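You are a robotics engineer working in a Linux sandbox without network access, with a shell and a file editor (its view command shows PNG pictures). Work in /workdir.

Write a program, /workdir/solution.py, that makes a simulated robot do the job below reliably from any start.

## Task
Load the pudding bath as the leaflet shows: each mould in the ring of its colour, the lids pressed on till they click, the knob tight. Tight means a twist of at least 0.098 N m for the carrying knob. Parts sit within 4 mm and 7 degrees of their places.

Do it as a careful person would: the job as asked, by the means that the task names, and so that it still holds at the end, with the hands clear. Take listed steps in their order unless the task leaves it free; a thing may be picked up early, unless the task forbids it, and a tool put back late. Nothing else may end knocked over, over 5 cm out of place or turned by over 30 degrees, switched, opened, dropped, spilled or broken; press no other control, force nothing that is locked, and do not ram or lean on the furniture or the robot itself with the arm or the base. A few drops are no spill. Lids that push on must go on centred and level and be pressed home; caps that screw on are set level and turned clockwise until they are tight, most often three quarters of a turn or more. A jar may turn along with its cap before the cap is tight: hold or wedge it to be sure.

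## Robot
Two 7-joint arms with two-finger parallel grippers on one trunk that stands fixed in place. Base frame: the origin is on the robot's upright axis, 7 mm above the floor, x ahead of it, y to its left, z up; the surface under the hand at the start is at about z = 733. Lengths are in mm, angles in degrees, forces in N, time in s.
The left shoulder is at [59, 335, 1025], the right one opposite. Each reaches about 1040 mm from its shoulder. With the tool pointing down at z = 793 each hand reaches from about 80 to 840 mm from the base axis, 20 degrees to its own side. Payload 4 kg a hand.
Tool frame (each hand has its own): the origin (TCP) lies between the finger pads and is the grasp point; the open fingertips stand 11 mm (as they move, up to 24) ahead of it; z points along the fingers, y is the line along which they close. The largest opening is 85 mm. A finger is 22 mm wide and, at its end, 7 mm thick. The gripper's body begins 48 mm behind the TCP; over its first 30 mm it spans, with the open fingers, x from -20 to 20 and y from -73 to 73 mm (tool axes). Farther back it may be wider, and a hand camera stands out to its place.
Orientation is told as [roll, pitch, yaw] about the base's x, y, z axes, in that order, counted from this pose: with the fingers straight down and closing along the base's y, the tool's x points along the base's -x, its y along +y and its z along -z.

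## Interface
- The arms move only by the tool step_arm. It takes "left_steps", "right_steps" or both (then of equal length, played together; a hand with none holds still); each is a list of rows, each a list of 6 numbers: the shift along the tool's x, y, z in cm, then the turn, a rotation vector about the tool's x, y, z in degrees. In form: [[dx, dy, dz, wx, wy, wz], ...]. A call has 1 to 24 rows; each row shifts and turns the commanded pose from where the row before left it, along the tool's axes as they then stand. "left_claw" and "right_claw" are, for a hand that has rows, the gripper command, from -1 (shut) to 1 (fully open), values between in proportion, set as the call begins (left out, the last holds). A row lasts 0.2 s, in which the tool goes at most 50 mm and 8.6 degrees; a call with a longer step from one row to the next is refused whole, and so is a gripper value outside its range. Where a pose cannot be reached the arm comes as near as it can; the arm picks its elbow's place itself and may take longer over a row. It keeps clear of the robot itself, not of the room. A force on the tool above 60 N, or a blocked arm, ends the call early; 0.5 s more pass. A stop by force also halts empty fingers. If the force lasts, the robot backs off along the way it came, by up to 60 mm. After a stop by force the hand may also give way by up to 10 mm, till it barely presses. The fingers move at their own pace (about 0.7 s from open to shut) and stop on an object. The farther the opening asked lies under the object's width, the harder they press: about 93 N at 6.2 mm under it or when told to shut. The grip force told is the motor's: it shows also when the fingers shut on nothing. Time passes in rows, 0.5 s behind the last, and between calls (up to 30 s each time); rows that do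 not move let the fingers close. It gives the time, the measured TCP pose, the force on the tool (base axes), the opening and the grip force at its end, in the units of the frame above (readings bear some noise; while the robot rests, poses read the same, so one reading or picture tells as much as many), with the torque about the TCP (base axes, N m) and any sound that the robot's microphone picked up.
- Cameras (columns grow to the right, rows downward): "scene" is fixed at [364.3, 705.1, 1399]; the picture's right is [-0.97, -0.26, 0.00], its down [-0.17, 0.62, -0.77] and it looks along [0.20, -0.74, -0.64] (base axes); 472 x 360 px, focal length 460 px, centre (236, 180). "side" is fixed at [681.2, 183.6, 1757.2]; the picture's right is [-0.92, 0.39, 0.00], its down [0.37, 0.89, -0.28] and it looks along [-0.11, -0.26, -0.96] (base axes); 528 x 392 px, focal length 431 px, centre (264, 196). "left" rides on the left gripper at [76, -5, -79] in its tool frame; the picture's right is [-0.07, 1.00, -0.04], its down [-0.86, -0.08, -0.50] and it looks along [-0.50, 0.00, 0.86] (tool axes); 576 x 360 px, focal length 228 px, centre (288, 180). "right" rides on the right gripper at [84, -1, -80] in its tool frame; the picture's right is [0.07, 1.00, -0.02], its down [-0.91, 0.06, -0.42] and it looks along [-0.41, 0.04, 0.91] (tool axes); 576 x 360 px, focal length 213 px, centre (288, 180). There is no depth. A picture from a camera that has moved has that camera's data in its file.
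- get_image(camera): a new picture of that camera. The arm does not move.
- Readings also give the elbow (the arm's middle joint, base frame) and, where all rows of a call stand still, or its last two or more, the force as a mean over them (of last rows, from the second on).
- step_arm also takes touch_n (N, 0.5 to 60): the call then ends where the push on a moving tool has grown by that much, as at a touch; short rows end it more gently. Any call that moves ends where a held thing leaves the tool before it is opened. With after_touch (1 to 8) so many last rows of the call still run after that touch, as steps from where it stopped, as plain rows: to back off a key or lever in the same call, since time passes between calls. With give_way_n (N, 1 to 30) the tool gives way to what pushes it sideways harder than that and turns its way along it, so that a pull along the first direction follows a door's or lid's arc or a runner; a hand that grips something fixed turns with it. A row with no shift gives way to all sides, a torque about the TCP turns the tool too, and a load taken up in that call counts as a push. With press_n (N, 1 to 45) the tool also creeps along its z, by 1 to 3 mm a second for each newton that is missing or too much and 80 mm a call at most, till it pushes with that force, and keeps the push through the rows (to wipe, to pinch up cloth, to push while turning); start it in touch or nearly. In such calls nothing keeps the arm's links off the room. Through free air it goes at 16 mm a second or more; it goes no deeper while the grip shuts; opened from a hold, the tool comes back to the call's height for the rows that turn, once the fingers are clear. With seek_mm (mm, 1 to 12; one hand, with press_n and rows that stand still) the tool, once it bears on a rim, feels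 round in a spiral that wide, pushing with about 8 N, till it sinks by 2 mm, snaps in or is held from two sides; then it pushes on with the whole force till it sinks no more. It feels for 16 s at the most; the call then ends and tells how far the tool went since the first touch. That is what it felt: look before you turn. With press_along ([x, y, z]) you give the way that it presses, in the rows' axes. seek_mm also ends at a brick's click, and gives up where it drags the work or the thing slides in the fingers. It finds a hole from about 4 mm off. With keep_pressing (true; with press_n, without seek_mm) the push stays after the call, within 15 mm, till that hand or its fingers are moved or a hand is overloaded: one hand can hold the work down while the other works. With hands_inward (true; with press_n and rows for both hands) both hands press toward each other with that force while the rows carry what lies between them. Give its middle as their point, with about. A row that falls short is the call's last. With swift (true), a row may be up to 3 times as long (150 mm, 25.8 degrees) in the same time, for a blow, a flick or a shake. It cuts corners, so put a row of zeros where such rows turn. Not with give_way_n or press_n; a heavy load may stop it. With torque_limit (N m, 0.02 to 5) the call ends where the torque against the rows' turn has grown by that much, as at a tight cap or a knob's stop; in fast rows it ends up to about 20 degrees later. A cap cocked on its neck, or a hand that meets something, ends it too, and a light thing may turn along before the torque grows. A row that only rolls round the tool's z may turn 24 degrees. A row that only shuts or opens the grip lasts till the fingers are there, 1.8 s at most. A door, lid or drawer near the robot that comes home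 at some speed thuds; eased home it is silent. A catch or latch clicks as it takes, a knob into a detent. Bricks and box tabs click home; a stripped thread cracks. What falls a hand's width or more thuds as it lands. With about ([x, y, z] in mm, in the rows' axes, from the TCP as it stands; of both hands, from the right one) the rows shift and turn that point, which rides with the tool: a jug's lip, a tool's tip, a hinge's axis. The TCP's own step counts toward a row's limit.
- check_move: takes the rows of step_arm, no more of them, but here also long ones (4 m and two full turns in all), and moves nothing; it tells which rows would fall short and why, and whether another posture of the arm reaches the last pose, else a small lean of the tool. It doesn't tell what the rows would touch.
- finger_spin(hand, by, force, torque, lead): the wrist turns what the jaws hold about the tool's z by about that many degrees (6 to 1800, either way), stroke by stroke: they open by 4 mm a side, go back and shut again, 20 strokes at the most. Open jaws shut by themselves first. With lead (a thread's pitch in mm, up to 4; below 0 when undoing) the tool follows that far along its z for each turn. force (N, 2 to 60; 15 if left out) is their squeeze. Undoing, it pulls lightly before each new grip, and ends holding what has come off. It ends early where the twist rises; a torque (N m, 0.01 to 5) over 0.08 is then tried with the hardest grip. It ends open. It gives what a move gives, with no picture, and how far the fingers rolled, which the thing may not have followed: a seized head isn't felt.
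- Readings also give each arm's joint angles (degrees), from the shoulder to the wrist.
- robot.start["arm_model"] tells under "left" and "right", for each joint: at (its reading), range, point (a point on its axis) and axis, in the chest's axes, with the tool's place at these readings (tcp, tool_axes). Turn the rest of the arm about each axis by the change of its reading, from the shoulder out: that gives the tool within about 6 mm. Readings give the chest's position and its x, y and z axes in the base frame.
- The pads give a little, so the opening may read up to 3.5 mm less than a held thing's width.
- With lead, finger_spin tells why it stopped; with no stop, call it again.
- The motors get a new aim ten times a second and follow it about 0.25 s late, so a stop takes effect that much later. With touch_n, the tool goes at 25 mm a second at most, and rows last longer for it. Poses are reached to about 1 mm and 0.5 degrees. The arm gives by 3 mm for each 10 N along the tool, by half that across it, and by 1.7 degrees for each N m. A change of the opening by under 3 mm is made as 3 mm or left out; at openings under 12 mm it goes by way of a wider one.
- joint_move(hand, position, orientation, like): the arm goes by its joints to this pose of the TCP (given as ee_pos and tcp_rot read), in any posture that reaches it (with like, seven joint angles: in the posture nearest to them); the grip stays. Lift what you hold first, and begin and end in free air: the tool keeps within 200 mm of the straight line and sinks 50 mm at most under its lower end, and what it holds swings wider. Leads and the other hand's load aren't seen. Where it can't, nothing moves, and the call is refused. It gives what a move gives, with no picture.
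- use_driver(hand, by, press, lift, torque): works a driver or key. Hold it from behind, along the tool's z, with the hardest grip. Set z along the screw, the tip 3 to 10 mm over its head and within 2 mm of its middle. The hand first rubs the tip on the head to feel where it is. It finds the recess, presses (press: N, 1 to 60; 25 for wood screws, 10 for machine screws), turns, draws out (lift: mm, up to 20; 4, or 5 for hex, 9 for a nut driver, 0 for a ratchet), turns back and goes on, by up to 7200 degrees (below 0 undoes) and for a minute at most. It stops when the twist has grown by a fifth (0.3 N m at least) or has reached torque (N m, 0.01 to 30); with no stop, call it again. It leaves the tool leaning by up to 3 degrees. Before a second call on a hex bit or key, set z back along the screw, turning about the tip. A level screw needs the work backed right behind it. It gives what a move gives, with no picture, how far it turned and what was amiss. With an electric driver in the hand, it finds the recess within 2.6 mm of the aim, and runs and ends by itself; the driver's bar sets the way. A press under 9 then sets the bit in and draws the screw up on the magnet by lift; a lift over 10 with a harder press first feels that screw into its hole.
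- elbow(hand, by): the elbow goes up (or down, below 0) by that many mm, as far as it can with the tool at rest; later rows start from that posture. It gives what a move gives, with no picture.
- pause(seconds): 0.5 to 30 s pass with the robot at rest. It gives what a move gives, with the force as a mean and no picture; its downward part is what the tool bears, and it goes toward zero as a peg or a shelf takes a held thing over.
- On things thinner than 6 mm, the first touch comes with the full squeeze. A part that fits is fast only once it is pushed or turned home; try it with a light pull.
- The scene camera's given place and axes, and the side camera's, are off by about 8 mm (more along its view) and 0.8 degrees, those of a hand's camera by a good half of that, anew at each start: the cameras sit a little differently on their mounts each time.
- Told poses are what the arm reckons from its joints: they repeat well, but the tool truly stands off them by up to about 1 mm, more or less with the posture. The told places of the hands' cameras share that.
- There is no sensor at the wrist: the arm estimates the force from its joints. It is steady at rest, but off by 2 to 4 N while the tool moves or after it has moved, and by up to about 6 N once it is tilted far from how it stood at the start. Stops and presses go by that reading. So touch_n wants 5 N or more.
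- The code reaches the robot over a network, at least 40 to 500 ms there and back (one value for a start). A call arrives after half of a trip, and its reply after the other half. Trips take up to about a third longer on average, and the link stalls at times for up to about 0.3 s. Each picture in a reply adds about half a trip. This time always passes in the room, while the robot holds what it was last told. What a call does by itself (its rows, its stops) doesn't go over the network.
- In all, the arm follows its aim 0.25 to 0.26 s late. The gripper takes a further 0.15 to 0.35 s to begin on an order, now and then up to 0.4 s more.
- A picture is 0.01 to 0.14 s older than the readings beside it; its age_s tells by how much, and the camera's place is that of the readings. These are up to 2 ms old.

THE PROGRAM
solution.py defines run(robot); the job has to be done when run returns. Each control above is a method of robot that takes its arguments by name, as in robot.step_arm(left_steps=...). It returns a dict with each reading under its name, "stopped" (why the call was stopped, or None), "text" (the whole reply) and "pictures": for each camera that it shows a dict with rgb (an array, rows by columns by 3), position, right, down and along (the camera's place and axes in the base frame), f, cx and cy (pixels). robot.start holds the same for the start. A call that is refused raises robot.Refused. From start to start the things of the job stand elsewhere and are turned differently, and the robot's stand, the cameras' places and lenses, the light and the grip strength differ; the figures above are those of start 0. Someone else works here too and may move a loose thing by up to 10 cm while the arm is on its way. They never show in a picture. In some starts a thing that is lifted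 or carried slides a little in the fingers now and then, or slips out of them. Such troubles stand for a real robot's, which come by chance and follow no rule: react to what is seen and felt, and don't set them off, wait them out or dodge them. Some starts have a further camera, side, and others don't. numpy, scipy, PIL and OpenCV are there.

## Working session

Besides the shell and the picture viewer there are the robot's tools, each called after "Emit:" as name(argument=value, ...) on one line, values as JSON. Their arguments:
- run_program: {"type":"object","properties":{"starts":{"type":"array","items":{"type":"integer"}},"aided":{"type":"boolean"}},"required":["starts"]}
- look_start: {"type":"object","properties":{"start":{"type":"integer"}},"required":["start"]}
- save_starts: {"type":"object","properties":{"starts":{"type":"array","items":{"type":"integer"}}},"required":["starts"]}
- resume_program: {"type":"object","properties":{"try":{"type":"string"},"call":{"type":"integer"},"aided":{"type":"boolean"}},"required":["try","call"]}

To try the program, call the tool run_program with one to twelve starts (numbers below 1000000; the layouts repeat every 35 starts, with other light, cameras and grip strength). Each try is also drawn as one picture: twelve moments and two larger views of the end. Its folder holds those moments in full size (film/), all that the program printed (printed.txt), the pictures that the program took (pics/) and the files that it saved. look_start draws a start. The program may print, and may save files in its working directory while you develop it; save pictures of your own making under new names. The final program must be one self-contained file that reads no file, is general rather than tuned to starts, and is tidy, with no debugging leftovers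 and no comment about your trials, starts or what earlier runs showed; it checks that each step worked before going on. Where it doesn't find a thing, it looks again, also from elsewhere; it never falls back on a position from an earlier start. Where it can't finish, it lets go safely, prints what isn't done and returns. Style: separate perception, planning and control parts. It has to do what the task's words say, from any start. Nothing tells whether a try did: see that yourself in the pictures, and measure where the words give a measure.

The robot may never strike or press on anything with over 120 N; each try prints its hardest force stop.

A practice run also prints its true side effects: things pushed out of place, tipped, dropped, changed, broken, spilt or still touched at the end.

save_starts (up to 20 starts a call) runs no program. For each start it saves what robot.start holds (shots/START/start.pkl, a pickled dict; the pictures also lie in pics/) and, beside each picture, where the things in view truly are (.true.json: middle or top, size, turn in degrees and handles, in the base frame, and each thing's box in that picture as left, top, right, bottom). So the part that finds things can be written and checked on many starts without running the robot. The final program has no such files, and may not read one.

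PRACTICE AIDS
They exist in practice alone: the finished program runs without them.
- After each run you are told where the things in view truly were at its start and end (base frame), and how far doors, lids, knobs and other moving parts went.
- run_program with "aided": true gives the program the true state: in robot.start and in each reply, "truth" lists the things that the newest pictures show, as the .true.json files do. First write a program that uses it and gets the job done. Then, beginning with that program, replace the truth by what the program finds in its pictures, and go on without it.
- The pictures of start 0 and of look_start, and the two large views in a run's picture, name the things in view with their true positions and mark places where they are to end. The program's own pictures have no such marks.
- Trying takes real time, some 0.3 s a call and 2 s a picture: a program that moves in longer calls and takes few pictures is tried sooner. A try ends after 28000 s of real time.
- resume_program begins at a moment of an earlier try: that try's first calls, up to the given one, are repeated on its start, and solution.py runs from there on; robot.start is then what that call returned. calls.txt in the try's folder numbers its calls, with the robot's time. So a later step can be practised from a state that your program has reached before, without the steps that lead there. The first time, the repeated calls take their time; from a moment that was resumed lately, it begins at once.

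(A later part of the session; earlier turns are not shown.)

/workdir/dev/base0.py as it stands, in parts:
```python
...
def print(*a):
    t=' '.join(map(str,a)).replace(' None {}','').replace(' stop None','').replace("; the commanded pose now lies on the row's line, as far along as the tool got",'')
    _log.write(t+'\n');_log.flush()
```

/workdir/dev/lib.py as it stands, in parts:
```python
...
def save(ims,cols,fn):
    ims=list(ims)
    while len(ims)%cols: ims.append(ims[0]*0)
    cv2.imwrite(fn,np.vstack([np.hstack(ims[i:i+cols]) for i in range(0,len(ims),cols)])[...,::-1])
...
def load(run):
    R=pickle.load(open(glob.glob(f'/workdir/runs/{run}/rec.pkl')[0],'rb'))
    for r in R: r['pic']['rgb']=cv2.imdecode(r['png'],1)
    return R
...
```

View /workdir/runs/060_start172/film.png

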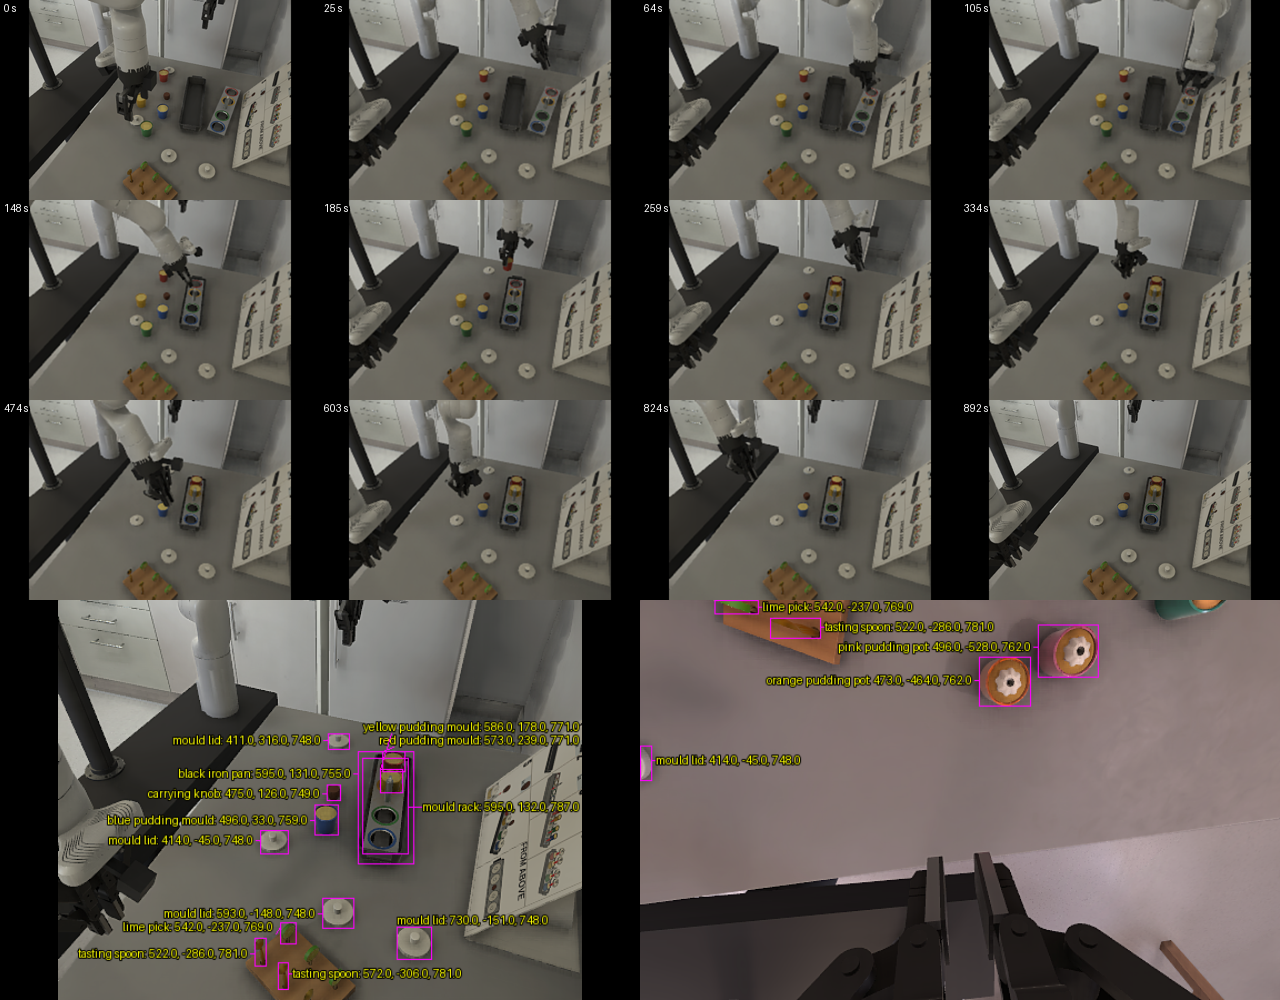

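```bash
cd /workdir; sed -n 95,175p runs/060_start172/calls.txt | paste - - - -; ls runs/060_start172/pics | head -120 | tr '\n' ' '; ls runs/060_start172/film; grep -l "slipped" runs/*/printed.txt | while read f; do echo "$f: $(grep -h slipped $f | tr '\n' ' ') :: $(tail -1 $f | cut -c1-60)"; done | cut -c1-260
```

```text
95 180.9 s step_arm	96 182.5 s step_arm	97 185.0 s step_arm	98 185.2 s get_image
99 187.3 s step_arm	100 187.5 s get_image	101 188.8 s step_arm	102 190.3 s step_arm
103 191.8 s step_arm	104 194.5 s step_arm	105 195.8 s step_arm	106 197.3 s step_arm
107 198.8 s step_arm	108 199.0 s get_image	109 202.4 s step_arm	110 202.6 s get_image
111 204.5 s step_arm	112 206.3 s step_arm	113 207.8 s step_arm	114 209.8 s step_arm
115 213.3 s step_arm	116 213.5 s get_image	117 215.8 s step_arm	118 216.0 s get_image
119 217.3 s step_arm	120 218.8 s step_arm	121 220.3 s step_arm	122 223.0 s step_arm
123 224.3 s step_arm	124 225.8 s step_arm	125 227.3 s step_arm	126 227.5 s get_image
127 231.2 s step_arm	128 231.4 s get_image	129 233.2 s step_arm	130 235.1 s step_arm
131 236.8 s step_arm	132 238.3 s step_arm	133 241.2 s step_arm	134 242.9 s step_arm
135 245.8 s step_arm	136 248.4 s step_arm	137 248.6 s get_image	138 250.6 s step_arm
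139 250.8 s get_image	140 253.0 s step_arm	141 253.2 s get_image	142 255.0 s step_arm
143 255.1 s get_image	144 256.9 s step_arm	145 257.1 s get_image	146 258.7 s step_arm
147 258.9 s get_image	148 260.7 s step_arm	149 260.8 s get_image	150 263.4 s step_arm
151 263.6 s get_image	152 266.0 s step_arm	153 268.1 s step_arm	154 268.3 s get_image
155 270.3 s step_arm	156 270.4 s get_image	157 272.6 s step_arm	158 272.8 s get_image
159 274.6 s step_arm	160 274.8 s get_image	161 276.6 s step_arm	162 276.8 s get_image
163 278.3 s step_arm	164 278.5 s get_image	165 280.3 s step_arm	166 280.5 s get_image
167 283.3 s step_arm	168 283.5 s get_image	169 285.4 s step_arm	170 288.2 s step_arm
171 288.3 s get_image	172 316.7 s step_arm	173 316.8 s get_image	174 318.8 s step_arm
175 319.0 s get_image			
000_left.json 000_left.png 000_right.json 000_right.png 000_scene.json 000_scene.png 000_side.json 000_side.png 008_left.json 008_left.png 010_left.json 010_left.png 013_left.json 013_left.png 015_left.json 015_left.png 017_left.json 017_left.png 020_left.json 020_left.png 022_left.json 022_left.png 024_left.json 024_left.png 028_right.json 028_right.png 030_right.json 030_right.png 033_right.json 033_right.png 035_right.json 035_right.png 037_right.json 037_right.png 040_right.json 040_right.png 042_right.json 042_right.png 044_right.json 044_right.png 049_left.json 049_left.png 052_left.json 052_left.png 054_left.json 054_left.png 057_left.json 057_left.png 059_left.json 059_left.png 062_left.json 062_left.png 064_left.json 064_left.png 068_left.json 068_left.png 071_left.json 071_left.png 078_left.json 078_left.png 091_right.json 091_right.png 094_right.json 094_right.png 096_right.json 096_right.png 098_right.json 098_right.png 102_right.json 102_right.png 104_right.json 104_right.png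 107_right.json 107_right.png 112_left.json 112_left.png 115_left.json 115_left.png 122_left.json 122_left.png 124_left.json 124_left.png 133_left.json 133_left.png 135_left.json 135_left.png 142_left.json 142_left.png 144_left.json 144_left.png 153_left.json 153_left.png 156_left.json 156_left.png 166_left.json 166_left.png 168_left.json 168_left.png 170_left.json 170_left.png 172_left.json 172_left.png 174_left.json 174_left.png 176_left.json 176_left.png 179_left.json 179_left.png 181_left.json 181_left.png 184_right.json 184_right.png 186_right.json 186_right.png 189_right.json 189_right.png 191_right.json 191_right.png 193_right.json 193_right.png 00_0s.png
01_25s.png
02_64s.png
03_105s.png
04_148s.png
05_185s.png
06_259s.png
07_334s.png
08_474s.png
09_603s.png
10_824s.png
11_892s.png
runs/014_start2/printed.txt: EXC Trouble('the rack slipped out of the fingers') 44  :: calls 44 pics 17 cpu 8
runs/017_start5/printed.txt: Trying again: the rack slipped out of the fingers.  :: calls 201 pics 65 cpu 18
runs/018_start2/printed.txt: Mishap: the rack slipped out of the fingers. Mishap: the lid slipped out of the fingers.  :: calls 463 pics 99 cpu 35
runs/018_start4/printed.txt: Mishap: the green mould slipped out of the fingers.  :: calls 235 pics 91 cpu 27
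runs/019_start1/printed.txt: Mishap: the rack slipped out of the fingers. the blue mould slipped out of the fingers the yellow mould slipped out of the fingers  :: knob [498.0, -10.0, 750.0] 90 16
runs/019_start3/printed.txt: Mishap: the green mould slipped out of the fingers. Mishap: the green mould slipped out of the fingers.  :: knob [626.0, 275.0, 766.0] 90 17
runs/020_start14/printed.txt: Mishap: the blue mould slipped out of the fingers. Mishap: the lid slipped out of the fingers. Mishap: the knob slipped out of the fingers.  :: calls 581 pics 132 cpu 124
runs/020_start4/printed.txt: Mishap: the rack slipped out of the fingers.  :: calls 238 pics 106 cpu 40
runs/020_start7/printed.txt: Mishap: the yellow mould slipped out of the fingers. Mishap: the lid slipped out of the fingers. Mishap: the knob slipped out of the fingers.  :: calls 733 pics 244 cpu 358
runs/020_start9/printed.txt: Mishap: the yellow mould slipped out of the fingers. Mishap: the lid slipped out of the fingers. Mishap: the knob slipped out of the fingers.  :: calls 807 pics 308 cpu 466
runs/021_start53/printed.txt: Mishap: the yellow mould slipped out of the fingers. Mishap: the green mould slipped out of the fingers. Mishap: the lid slipped out of the fingers.  :: calls 579 pics 150 cpu 157
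runs/024_start36/printed.txt: Mishap: the rack slipped out of the fingers. Mishap: the rack slipped out of the fingers. Mishap: the rack slipped out of the fingers.  :: calls 249 pics 92 cpu 72
runs/024_start38/printed.txt: Mishap: the rack slipped out of the fingers. Mishap: the rack slipped out of the fingers. Mishap: the rack slipped out of the fingers.  :: calls 267 pics 99 cpu 75
runs/024_start39/printed.txt: Mishap: the rack slipped out of the fingers. Mishap: the rack slipped out of the fingers. Mishap: the rack slipped out of the fingers.  :: calls 265 pics 104 cpu 84
runs/024_start41/printed.txt: Mishap: the rack slipped out of the fingers. Mishap: the rack slipped out of the fingers.  :: calls 206 pics 84 cpu 67
runs/029_start83/printed.txt: Mishap: the rack slipped out of the fingers.  :: calls 734 pics 117 cpu 87
runs/029_start85/printed.txt: Mishap: the lid slipped out of the fingers.  :: calls 568 pics 98 cpu 74
runs/029_start86/printed.txt: Mishap: the rack slipped out of the fingers.  :: calls 518 pics 94 cpu 81
runs/029_start89/printed.txt: Mishap: the yellow mould slipped out of the fingers.  :: calls 482 pics 100 cpu 97
runs/031_start106/printed.txt: Mishap: the rack slipped out of the fingers.  :: calls 492 pics 93 cpu 65
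runs/031_start108/printed.txt: Mishap: the yellow mould slipped out of the fingers.  :: calls 649 pics 99 cpu 89
runs/031_start109/printed.txt: Mishap: the green mould slipped out of the fingers.  :: calls 1100 pics 327 cpu 450
runs/032_start109/printed.txt: Mishap: the rack slipped out of the fingers. Mishap: the yellow mould slipped out of the fingers. Mishap: the blue mould slipped out of the fingers. Mishap: the blue mould slipped out of the fingers.  :: calls 677 pics 163 cpu 15
runs/043_start180/printed.txt: Mishap: the green mould slipped out of the fingers. Mishap: the green mould slipped out of the fingers.  :: calls 656 pics 154 cpu 174
runs/043_start182/printed.txt: Mishap: the rack slipped out of the fingers.  :: calls 701 pics 109 cpu 102
runs/043_start187/printed.txt: Mishap: the rack slipped out of the fingers.  :: calls 638 pics 104 cpu 80
runs/044_start280/printed.txt: Mishap: the blue mould slipped out of the fingers.  :: The pudding bath is loaded.
runs/044_start288/printed.txt: Mishap: the red mould slipped out of the fingers. Mishap: the red mould slipped out of the fingers. Mishap: the blue mould slipped out of the fingers.  :: The pudding bath is loaded.
runs/045_start22/printed.txt: Mishap: the green mould slipped out of the fingers.  :: The pudding bath is loaded.
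runs/045_start29/printed.txt: Mishap: the red mould slipped out of the fingers.  :: The pudding bath is loaded.
runs/045_start31/printed.txt: Mishap: the green mould slipped out of the fingers.  :: The pudding bath is loaded.
runs/046_start55/printed.txt: Mishap: the red mould slipped out of the fingers.  :: The pudding bath is loaded.
runs/046_start60/printed.txt: Mishap: the yellow mould slipped out of the fingers.  :: The pudding bath is loaded.
runs/046_start61/printed.txt: Mishap: the green mould slipped out of the fingers.  :: Not done: green mould into its ring; blue mould into its rin
runs/048_start61/printed.txt: Mishap: the rack slipped out of the fingers. Mishap: the yellow mould slipped out of the fingers. Mishap: the lid slipped out of the fingers. Mishap: the knob slipped out of the fingers.  :: calls 842 pics 167 cpu 196
runs/048_start64/printed.txt: Mishap: the red mould slipped out of the fingers. Mishap: the lid slipped out of the fingers.  :: calls 798 pics 291 cpu 316
runs/048_start65/printed.txt: Mishap: the rack slipped out of the fingers. Mishap: the blue mould slipped out of the fingers. Mishap: the lid slipped out of the fingers. Mishap: the knob slipped out of the fingers.  :: calls 751 pics 162 cpu 199
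runs/048_start66/printed.txt: Mishap: the rack slipped out of the fingers. Mishap: the blue mould slipped out of the fingers. Mishap: the lid slipped out of the fingers. Mishap: the knob slipped out of the fingers.  :: calls 878 pics 299 cpu 505
runs/048_start67/printed.txt: Mishap: the yellow mould slipped out of the fingers. Mishap: the lid slipped out of the fingers. Mishap: the knob slipped out of the fingers.  :: calls 652 pics 149 cpu 185
runs/048_start68/printed.txt: Mishap: the blue mould slipped out of the fingers. Mishap: the lid slipped out of the fingers. Mishap: the knob slipped out of the fingers.  :: calls 704 pics 145 cpu 177
runs/048_start69/printed.txt: Mishap: the rack slipped out of the fingers. Mishap: the blue mould slipped out of the fingers. Mishap: the lid slipped out of the fingers. Mishap: the knob slipped out of the fingers.  :: calls 671 pics 167 cpu 182
runs/048_start90/printed.txt: Mishap: the green mould slipped out of the fingers. Mishap: the lid slipped out of the fingers. Mishap: the knob slipped out of the fingers.  :: calls 819 pics 153 cpu 217
runs/049_start64/printed.txt: Mishap: the red mould slipped out of the fingers. Mishap: the lid slipped out of the fingers.  :: calls 823 pics 290 cpu 251
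runs/049_start66/printed.txt: Mishap: the rack slipped out of the fingers. Mishap: the red mould slipped out of the fingers. Mishap: the blue mould slipped out of the fingers. Mishap: the lid slipped out of the fingers. Mishap: the knob slipped out of the fing
runs/049_start91/printed.txt: Mishap: the rack slipped out of the fingers. Mishap: the green mould slipped out of the fingers. Mishap: the lid slipped out of the fingers. Mishap: the knob slipped out of the fingers.  :: calls 808 pics 189 cpu 202
runs/049_start92/printed.txt: Mishap: the red mould slipped out of the fingers. Mishap: the lid slipped out of the fingers. Mishap: the knob slipped out of the fingers.  :: calls 889 pics 205 cpu 262
runs/049_start93/printed.txt: Mishap: the rack slipped out of the fingers. Mishap: the red mould slipped out of the fingers. Mishap: the lid slipped out of the fingers. Mishap: the knob slipped out of the fingers.  :: calls 825 pics 285 cpu 370
runs/049_start94/printed.txt: Mishap: the blue mould slipped out of the fingers. Mishap: the lid slipped out of the fingers. Mishap: the knob slipped out of the fingers.  :: calls 799 pics 283 cpu 327
runs/050_start64/printed.txt: Mishap: the red mould slipped out of the fingers. Mishap: the lid slipped out of the fingers. Mishap: the knob slipped out of the fingers.  :: calls 734 pics 165 cpu 211
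runs/050_start93/printed.txt: Mishap: the rack slipped out of the fingers. Mishap: the red mould slipped out of the fingers. Mishap: the lid slipped out of the fingers. Mishap: the knob slipped out of the fingers.  :: calls 790 pics 170 cpu 217
runs/050_start94/printed.txt: Mishap: the blue mould slipped out of the fingers. Mishap: the lid slipped out of the fingers. Mishap: the knob slipped out of the fingers.  :: calls 906 pics 234 cpu 375
runs/050_start95/printed.txt: Mishap: the blue mould slipped out of the fingers. Mishap: the lid slipped out of the fingers. Mishap: the knob slipped out of the fingers.  :: calls 656 pics 141 cpu 187
runs/050_start96/printed.txt: Mishap: the yellow mould slipped out of the fingers. Mishap: the lid slipped out of the fingers. Mishap: the knob slipped out of the fingers.  :: calls 716 pics 148 cpu 170
runs/050_start97/printed.txt: Mishap: the red mould slipped out of the fingers. Mishap: the lid slipped out of the fingers. Mishap: the knob slipped out of the fingers.  :: calls 799 pics 298 cpu 543
runs/050_start98/printed.txt: Mishap: the blue mould slipped out of the fingers. Mishap: the lid slipped out of the fingers. Mishap: the knob slipped out of the fingers.  :: calls 754 pics 174 cpu 241
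runs/050_start99/printed.txt: Mishap: the red mould slipped out of the fingers. Mishap: the lid slipped out of the fingers. Mishap: the knob slipped out of the fingers.  :: calls 682 pics 146 cpu 186
runs/051_start129/printed.txt: Mishap: the rack slipped out of the fingers.  :: The pudding bath is loaded.
runs/051_start131/printed.txt: Mishap: the green mould slipped out of the fingers.  :: The pudding bath is loaded.
runs/058_start320/printed.txt: Mishap: the rack slipped out of the fingers.  :: The pudding bath is loaded.
runs/060_start167/printed.txt: Mishap: the rack slipped out of the fingers. Mishap: the rack slipped out of the fingers.  :: The pudding bath is loaded.
runs/060_start172/printed.txt: Mishap: the green mould slipped out of the fingers.  :: Not done: green mould into its ring; blue mould into its rin
```

```bash
cd /workdir; for r in 029_start89 031_start108 031_start109 043_start180 044_start280 044_start288 045_start22 045_start29 045_start31 046_start55 046_start60 046_start61 051_start131 060_start172 060_start171; do echo "$r pics $(ls runs/$r/pics/*.png | wc -l) $(tail -1 runs/$r/calls.txt)"; done; cat dev/x_drop2.py; cat dev/build.sh; ls runs/060_start172/pics/1[5-6]*.png
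```

```text
029_start89 pics 104 482 988.6 s step_arm
031_start108 pics 103 649 1161.4 s step_arm
031_start109 pics 331 1100 1842.8 s step_arm
043_start180 pics 158 656 1252.6 s step_arm
044_start280 pics 103 616 1479.9 s step_arm
044_start288 pics 151 780 1489.0 s step_arm
045_start22 pics 105 528 1117.6 s step_arm
045_start29 pics 101 528 1147.2 s step_arm
045_start31 pics 104 588 1172.4 s step_arm
046_start55 pics 101 567 1135.5 s step_arm
046_start60 pics 101 667 1311.5 s step_arm
046_start61 pics 194 463 898.3 s step_arm
051_start131 pics 102 502 1049.8 s step_arm
060_start172 pics 198 465 891.6 s step_arm
060_start171 pics 81 464 1063.2 s step_arm
for _n in ['survey','seat_rack','seat_mould','close_mould','set_knob','tighten_knob','square_rack','nudge','approach','inspect','stand_up']: _wrap(Job,_n,tag=True)
for _n in ['set_down']: _wrap(Hand,_n,lambda r,*a:f'{r:.1f}',tag=True)
def _tt(t,sc):
    n=_short(t['name']).split();return Thing(n[-1],np.r_[t['centre'][:2],sc.table],sc.scale,colour=n[0] if len(n)>1 else '')
_rf=Scene.refresh
def _refresh(s,v,about):
    r=_rf(s,v,about)
    for p in s.loose():
        t=TRUE(p)
        if p not in r and apart(p.foot,about)<1 and t and apart(t['centre'],about)<10 and t['tilt']<5:
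            LOG('!! MISS',p.name,len(_REC)-1);r[p]=0.;p.foot=_tt(t,s).foot
    return r
Scene.refresh=_refresh
_wrap(None,'measure',lambda r,t,*a:CMP(r) if r else '!! NONE '+CMP(t))
_wrap(Job,'survey',lambda r,s:''.join('\n      '+CMP(t) for t in s.scene.things()))
_wrap(Job,'approach',lambda r,s,p,g:f'{r[0]} {CMP(p)}')
_wrap(None,'measure_held',lambda r,l,*a:CMP(l)+' SEEN '+(CMP(r).split('yaw',1)[1] if r else '!! NONE'))
_wrap(Hand,'look_down_on',tag=True)
_wrap(None,'calibrate',lambda r,e,*a:f'{CMP(r)} s {r.scale:.4f} {e.offset.round(2)}')
_wrap(Scene,'refresh',lambda r,*a:{p.name:round(d,1) for p,d in r.items()})
_wrap(None,'find_fallen',lambda r,*a:[CMP(t) for t in r[:3]])
_wrap(None,'plan_righting',lambda r,s,p:f'!! RIGHT {p.name} {p.lean:.0f} {r.hand[0]} h{r.pick.heading:.0f} t{r.pick.tilt:.0f} > h{r.place.heading:.0f} t{r.place.tilt:.0f} c{r.cost:.0f}')
_wrap(None,'sits',lambda r,t,*a:('' if r else '!! NOSIT ')+CMP(t))
_wrap(Arm,'untwist',lambda r,a:'!! UNTWIST '+str(a._reading('joint angles').round()))
_run=run
def run(robot):
    t0=_time.process_time()
    try:_run(robot)
    except Exception as e:
        LOG(_tb.format_exc());print('EXC',repr(e),_ST['n'])
    finally:
        _finish();print('calls',_ST['n'],'pics',len(_REC),'cpu',round(_time.process_time()-t0))
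SEED=0;RACKP=.5
_pick=Job.pick;_D={}
def _p(job,part,goals):
    hand,plan,goal=r=_pick(job,part,goals);sc=job.scene
    if not _D:
        _D['rng']=rng=np.random.default_rng(int(abs(job.link.robot.start['left_ee_pos'][0])*10)+SEED)
        _D['when']={int(rng.integers(1,5)),int(rng.integers(5,9)),9}|({0} if rng.random()<RACKP else set());_D['n']=0
    rng=_D['rng'];k=sum(isinstance(p.on,Thing) for p in sc.things())
    if k in _D['when'] and goal.on:
        _D['when'].remove(k)
        if part.kind=='rack':
            pose=grasp_pose(part,plan.pick_heading,plan.tilt);pose=pose.shifted((goal.foot-part.foot)*rng.uniform(.5,1)+50*UP)
        elif rng.random()<.35:
            p=goal.foot+(part.foot-goal.foot)/apart(part.foot,goal.foot)*rng.uniform(15,70);p[2]=sc.table+120
            pose=Pose(p,plan.place_heading,plan.tilt)
        else:
            p=part.foot+(goal.foot-part.foot)*.2;p[2]=sc.table+(105 if part.kind=='mould' else 85)
            pose=hand.pose._replace(tcp=p)
            for t in (rng.uniform(30,45),-30):
                if bends_well(hand.hand,pose._replace(tilt=plan.tilt+t)): pose=pose._replace(tilt=min(plan.tilt+t,55));break
        pts=np.concatenate([hand_points(hand.gap),(underside(part)-hand.tcp)@hand.axes])
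        pose=drawn_in(hand.hand,pose.at_height(max(pose.tcp[2],passing_height(sc,[pose,pose],pts,part))))
        hand.go(pose);LOG('!! DROP',part.name);hand.set_gap(hand.gap+14)
    return r
Job.pick=_p
cd /workdir/dev
if [ "$1" = final ]; then cat p[1-5]_*.py > ../solution.py; else cat p[1-5]_*.py dbg.py ${1:-x_job.py} > ../solution.py; fi
python -c "import ast;exec(open('/workdir/solution.py').read().replace(\"open('log.txt','w')\",'None'))" && wc -l ../solution.py
runs/060_start172/pics/153_left.png
runs/060_start172/pics/156_left.png
runs/060_start172/pics/166_left.png
runs/060_start172/pics/168_left.png
```

```bash
cd /workdir; python3 -c "
from PIL import Image
import json
names=['153_left','156_left','166_left','168_left']
im=Image.new('RGB',(1152,720))
for i,n in enumerate(names):
    p=Image.open(f'runs/060_start172/pics/{n}.png').convert('RGB'); im.paste(p.resize((576,360)),((i%2)*576,(i//2)*360))
    print(n, {k:v for k,v in json.load(open(f'runs/060_start172/pics/{n}.json')).items() if k in ('position','along')})
im.save('dev/look172.png')
"
```

```text
153_left {'position': [656.8, 126.7, 914.0], 'along': [-0.3073, 0.2183, -0.9263]}
156_left {'position': [545.9, -139.6, 896.3], 'along': [-0.2926, 0.2307, -0.928]}
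166_left {'position': [467.7, 118.9, 1087.9], 'along': [-0.2029, -0.0019, -0.9792]}
168_left {'position': [409.1, 1.0, 1089.4], 'along': [-0.0396, -0.0051, -0.9992]}
```

View /workdir/dev/look172.png

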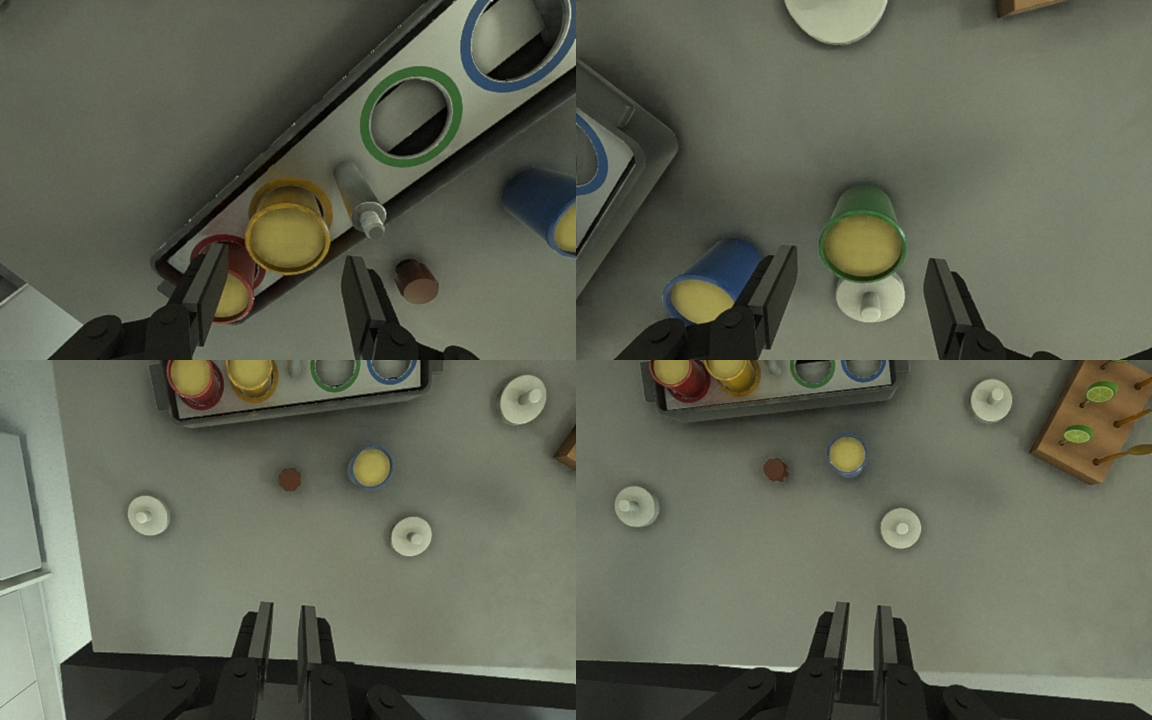

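```bash
cd /workdir; cat > dev/slips.py <<'E'
import json,glob,numpy as np,os
from PIL import Image,ImageDraw
runs='029_start89 031_start108 031_start109 043_start180 044_start280 044_start288 045_start22 045_start29 045_start31 046_start55 046_start60 046_start61 051_start131 060_start172'.split()
tiles=[]
for r in runs:
    fs=sorted(glob.glob(f'runs/{r}/pics/*_left.json')+glob.glob(f'runs/{r}/pics/*_right.json'),key=lambda f:int(os.path.basename(f).split('_')[0]))
    fs=[f for f in fs if 'true' not in f][2:]
    P=[np.array(json.load(open(f))['position']) for f in fs]
    for i in range(30,len(fs)-3):
        if all(P[j][2]>1060 for j in range(i,i+4)) and P[i-1][2]<1000:
            a=Image.open(fs[i-1][:-4]+'png').convert('RGB').resize((384,240));b=Image.open(fs[i+2][:-4]+'png').convert('RGB').resize((384,240))
            t=Image.new('RGB',(768,240));t.paste(a,(0,0));t.paste(b,(384,0));ImageDraw.Draw(t).text((4,4),r+' '+os.path.basename(fs[i-1]),fill='yellow')
            tiles.append((r,t))
            if sum(x==r for x,_ in tiles)>=(3 if '288' in r else 2 if '180' in r else 1):break
print(len(tiles))
sel=[t for r,t in tiles if any(k in r for k in('109','180','288','start61'))]
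im=Image.new('RGB',(1536,240*((len(sel)+1)//2)))
for i,t in enumerate(sel): im.paste(t,((i%2)*768,(i//2)*240))
im.save('dev/slips.png')
E
python3 dev/slips.py
```

```text
17
```

View /workdir/dev/slips.png

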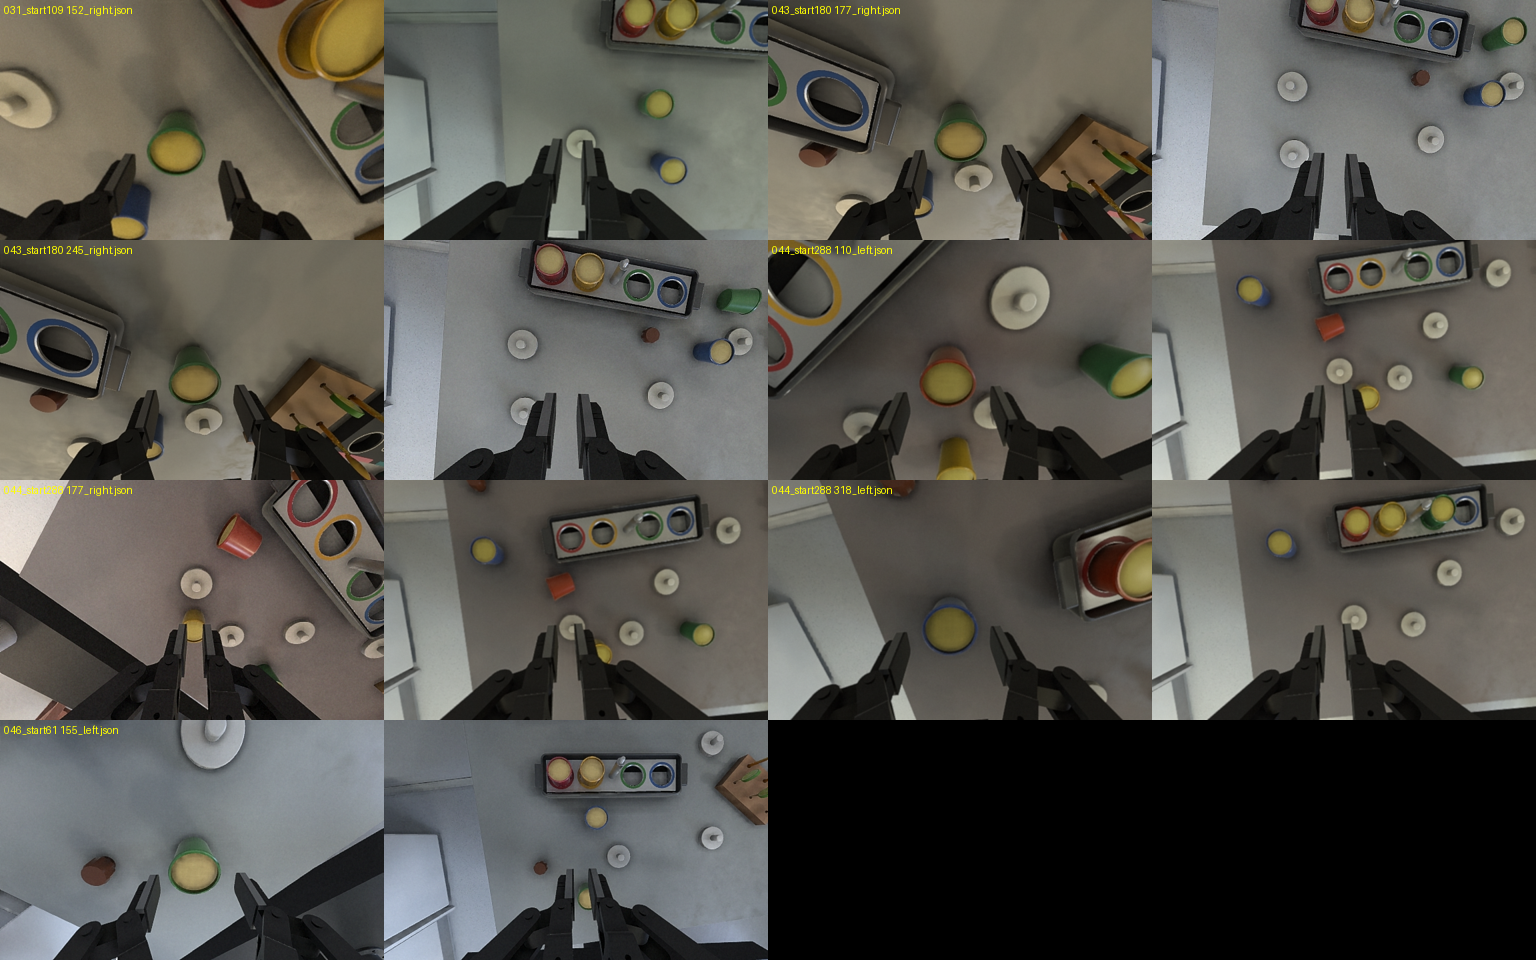

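```bash
cd /workdir; cat dev/p[1-5]_*.py | cmp - solution.py && cmp solution.py runs/060_start172/solution.py && echo same; grep -n "open(\|truth\|pickle\|imwrite\|\.save(" solution.py; cat dev/meas3.py | cut -c1-220 | head -50
```

```text
same
import numpy as np
from lib import RING_AT
D={125:([624,18,-88],[623,17],[[620,132],[622,65],[625,-31],[626,-98]]),
133:([676,24,-87],[676,24],[[669,144],[674,75],[679,-26],[684,-96]]),
61:([662,33,-90],[662,34],[[661,154],[661,84],[662,-17],[664,-86]]),
100:([639,10,-93],[639,10],[[646,127],[643,59],[636,-39],[632,-107]]),
101:([611,-20,-69],[610,-21],[[570,85],[594,25],[627,-66],[651,-126]]),
102:([595,131,-79],[595,131],[[573,238],[587,176],[605,86],[617,24]]),
103:([606,82,-97],[606,82],[[621,202],[614,132],[600,32],[592,-39]]),
104:([661,-4,-91],[661,-3],[[662,114],[662,45],[661,-53],[660,-120]]),
137:([595,131,-79],[593,131],[[572,238],[585,176],[602,86],[615,25]]),
138:([606,82,-97],[606,82],[[620,202],[612,133],[599,32],[592,-37]]),
139:([661,-3,-91],[661,-4],[[663,113],[663,46],[661,-53],[660,-121]]),
160:([624,18,-88],[624,17],[[620,132],[622,65],[625,-32],[627,-97]])}
x=np.array(list(RING_AT.values()))
for k,(p,r,m) in D.items():
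    m=np.array(m,float);s=np.linalg.norm(m[0]-m[3])/abs(x[0]-x[3]);a=np.radians(p[2])
    ideal=np.array(p[:2])+s*x[:,None]*[np.cos(a),np.sin(a)]
    print(k,'rack off %.1f'%np.hypot(r[0]-p[0],r[1]-p[1]),'moulds off',np.linalg.norm(m-ideal,axis=1).round(1))
```

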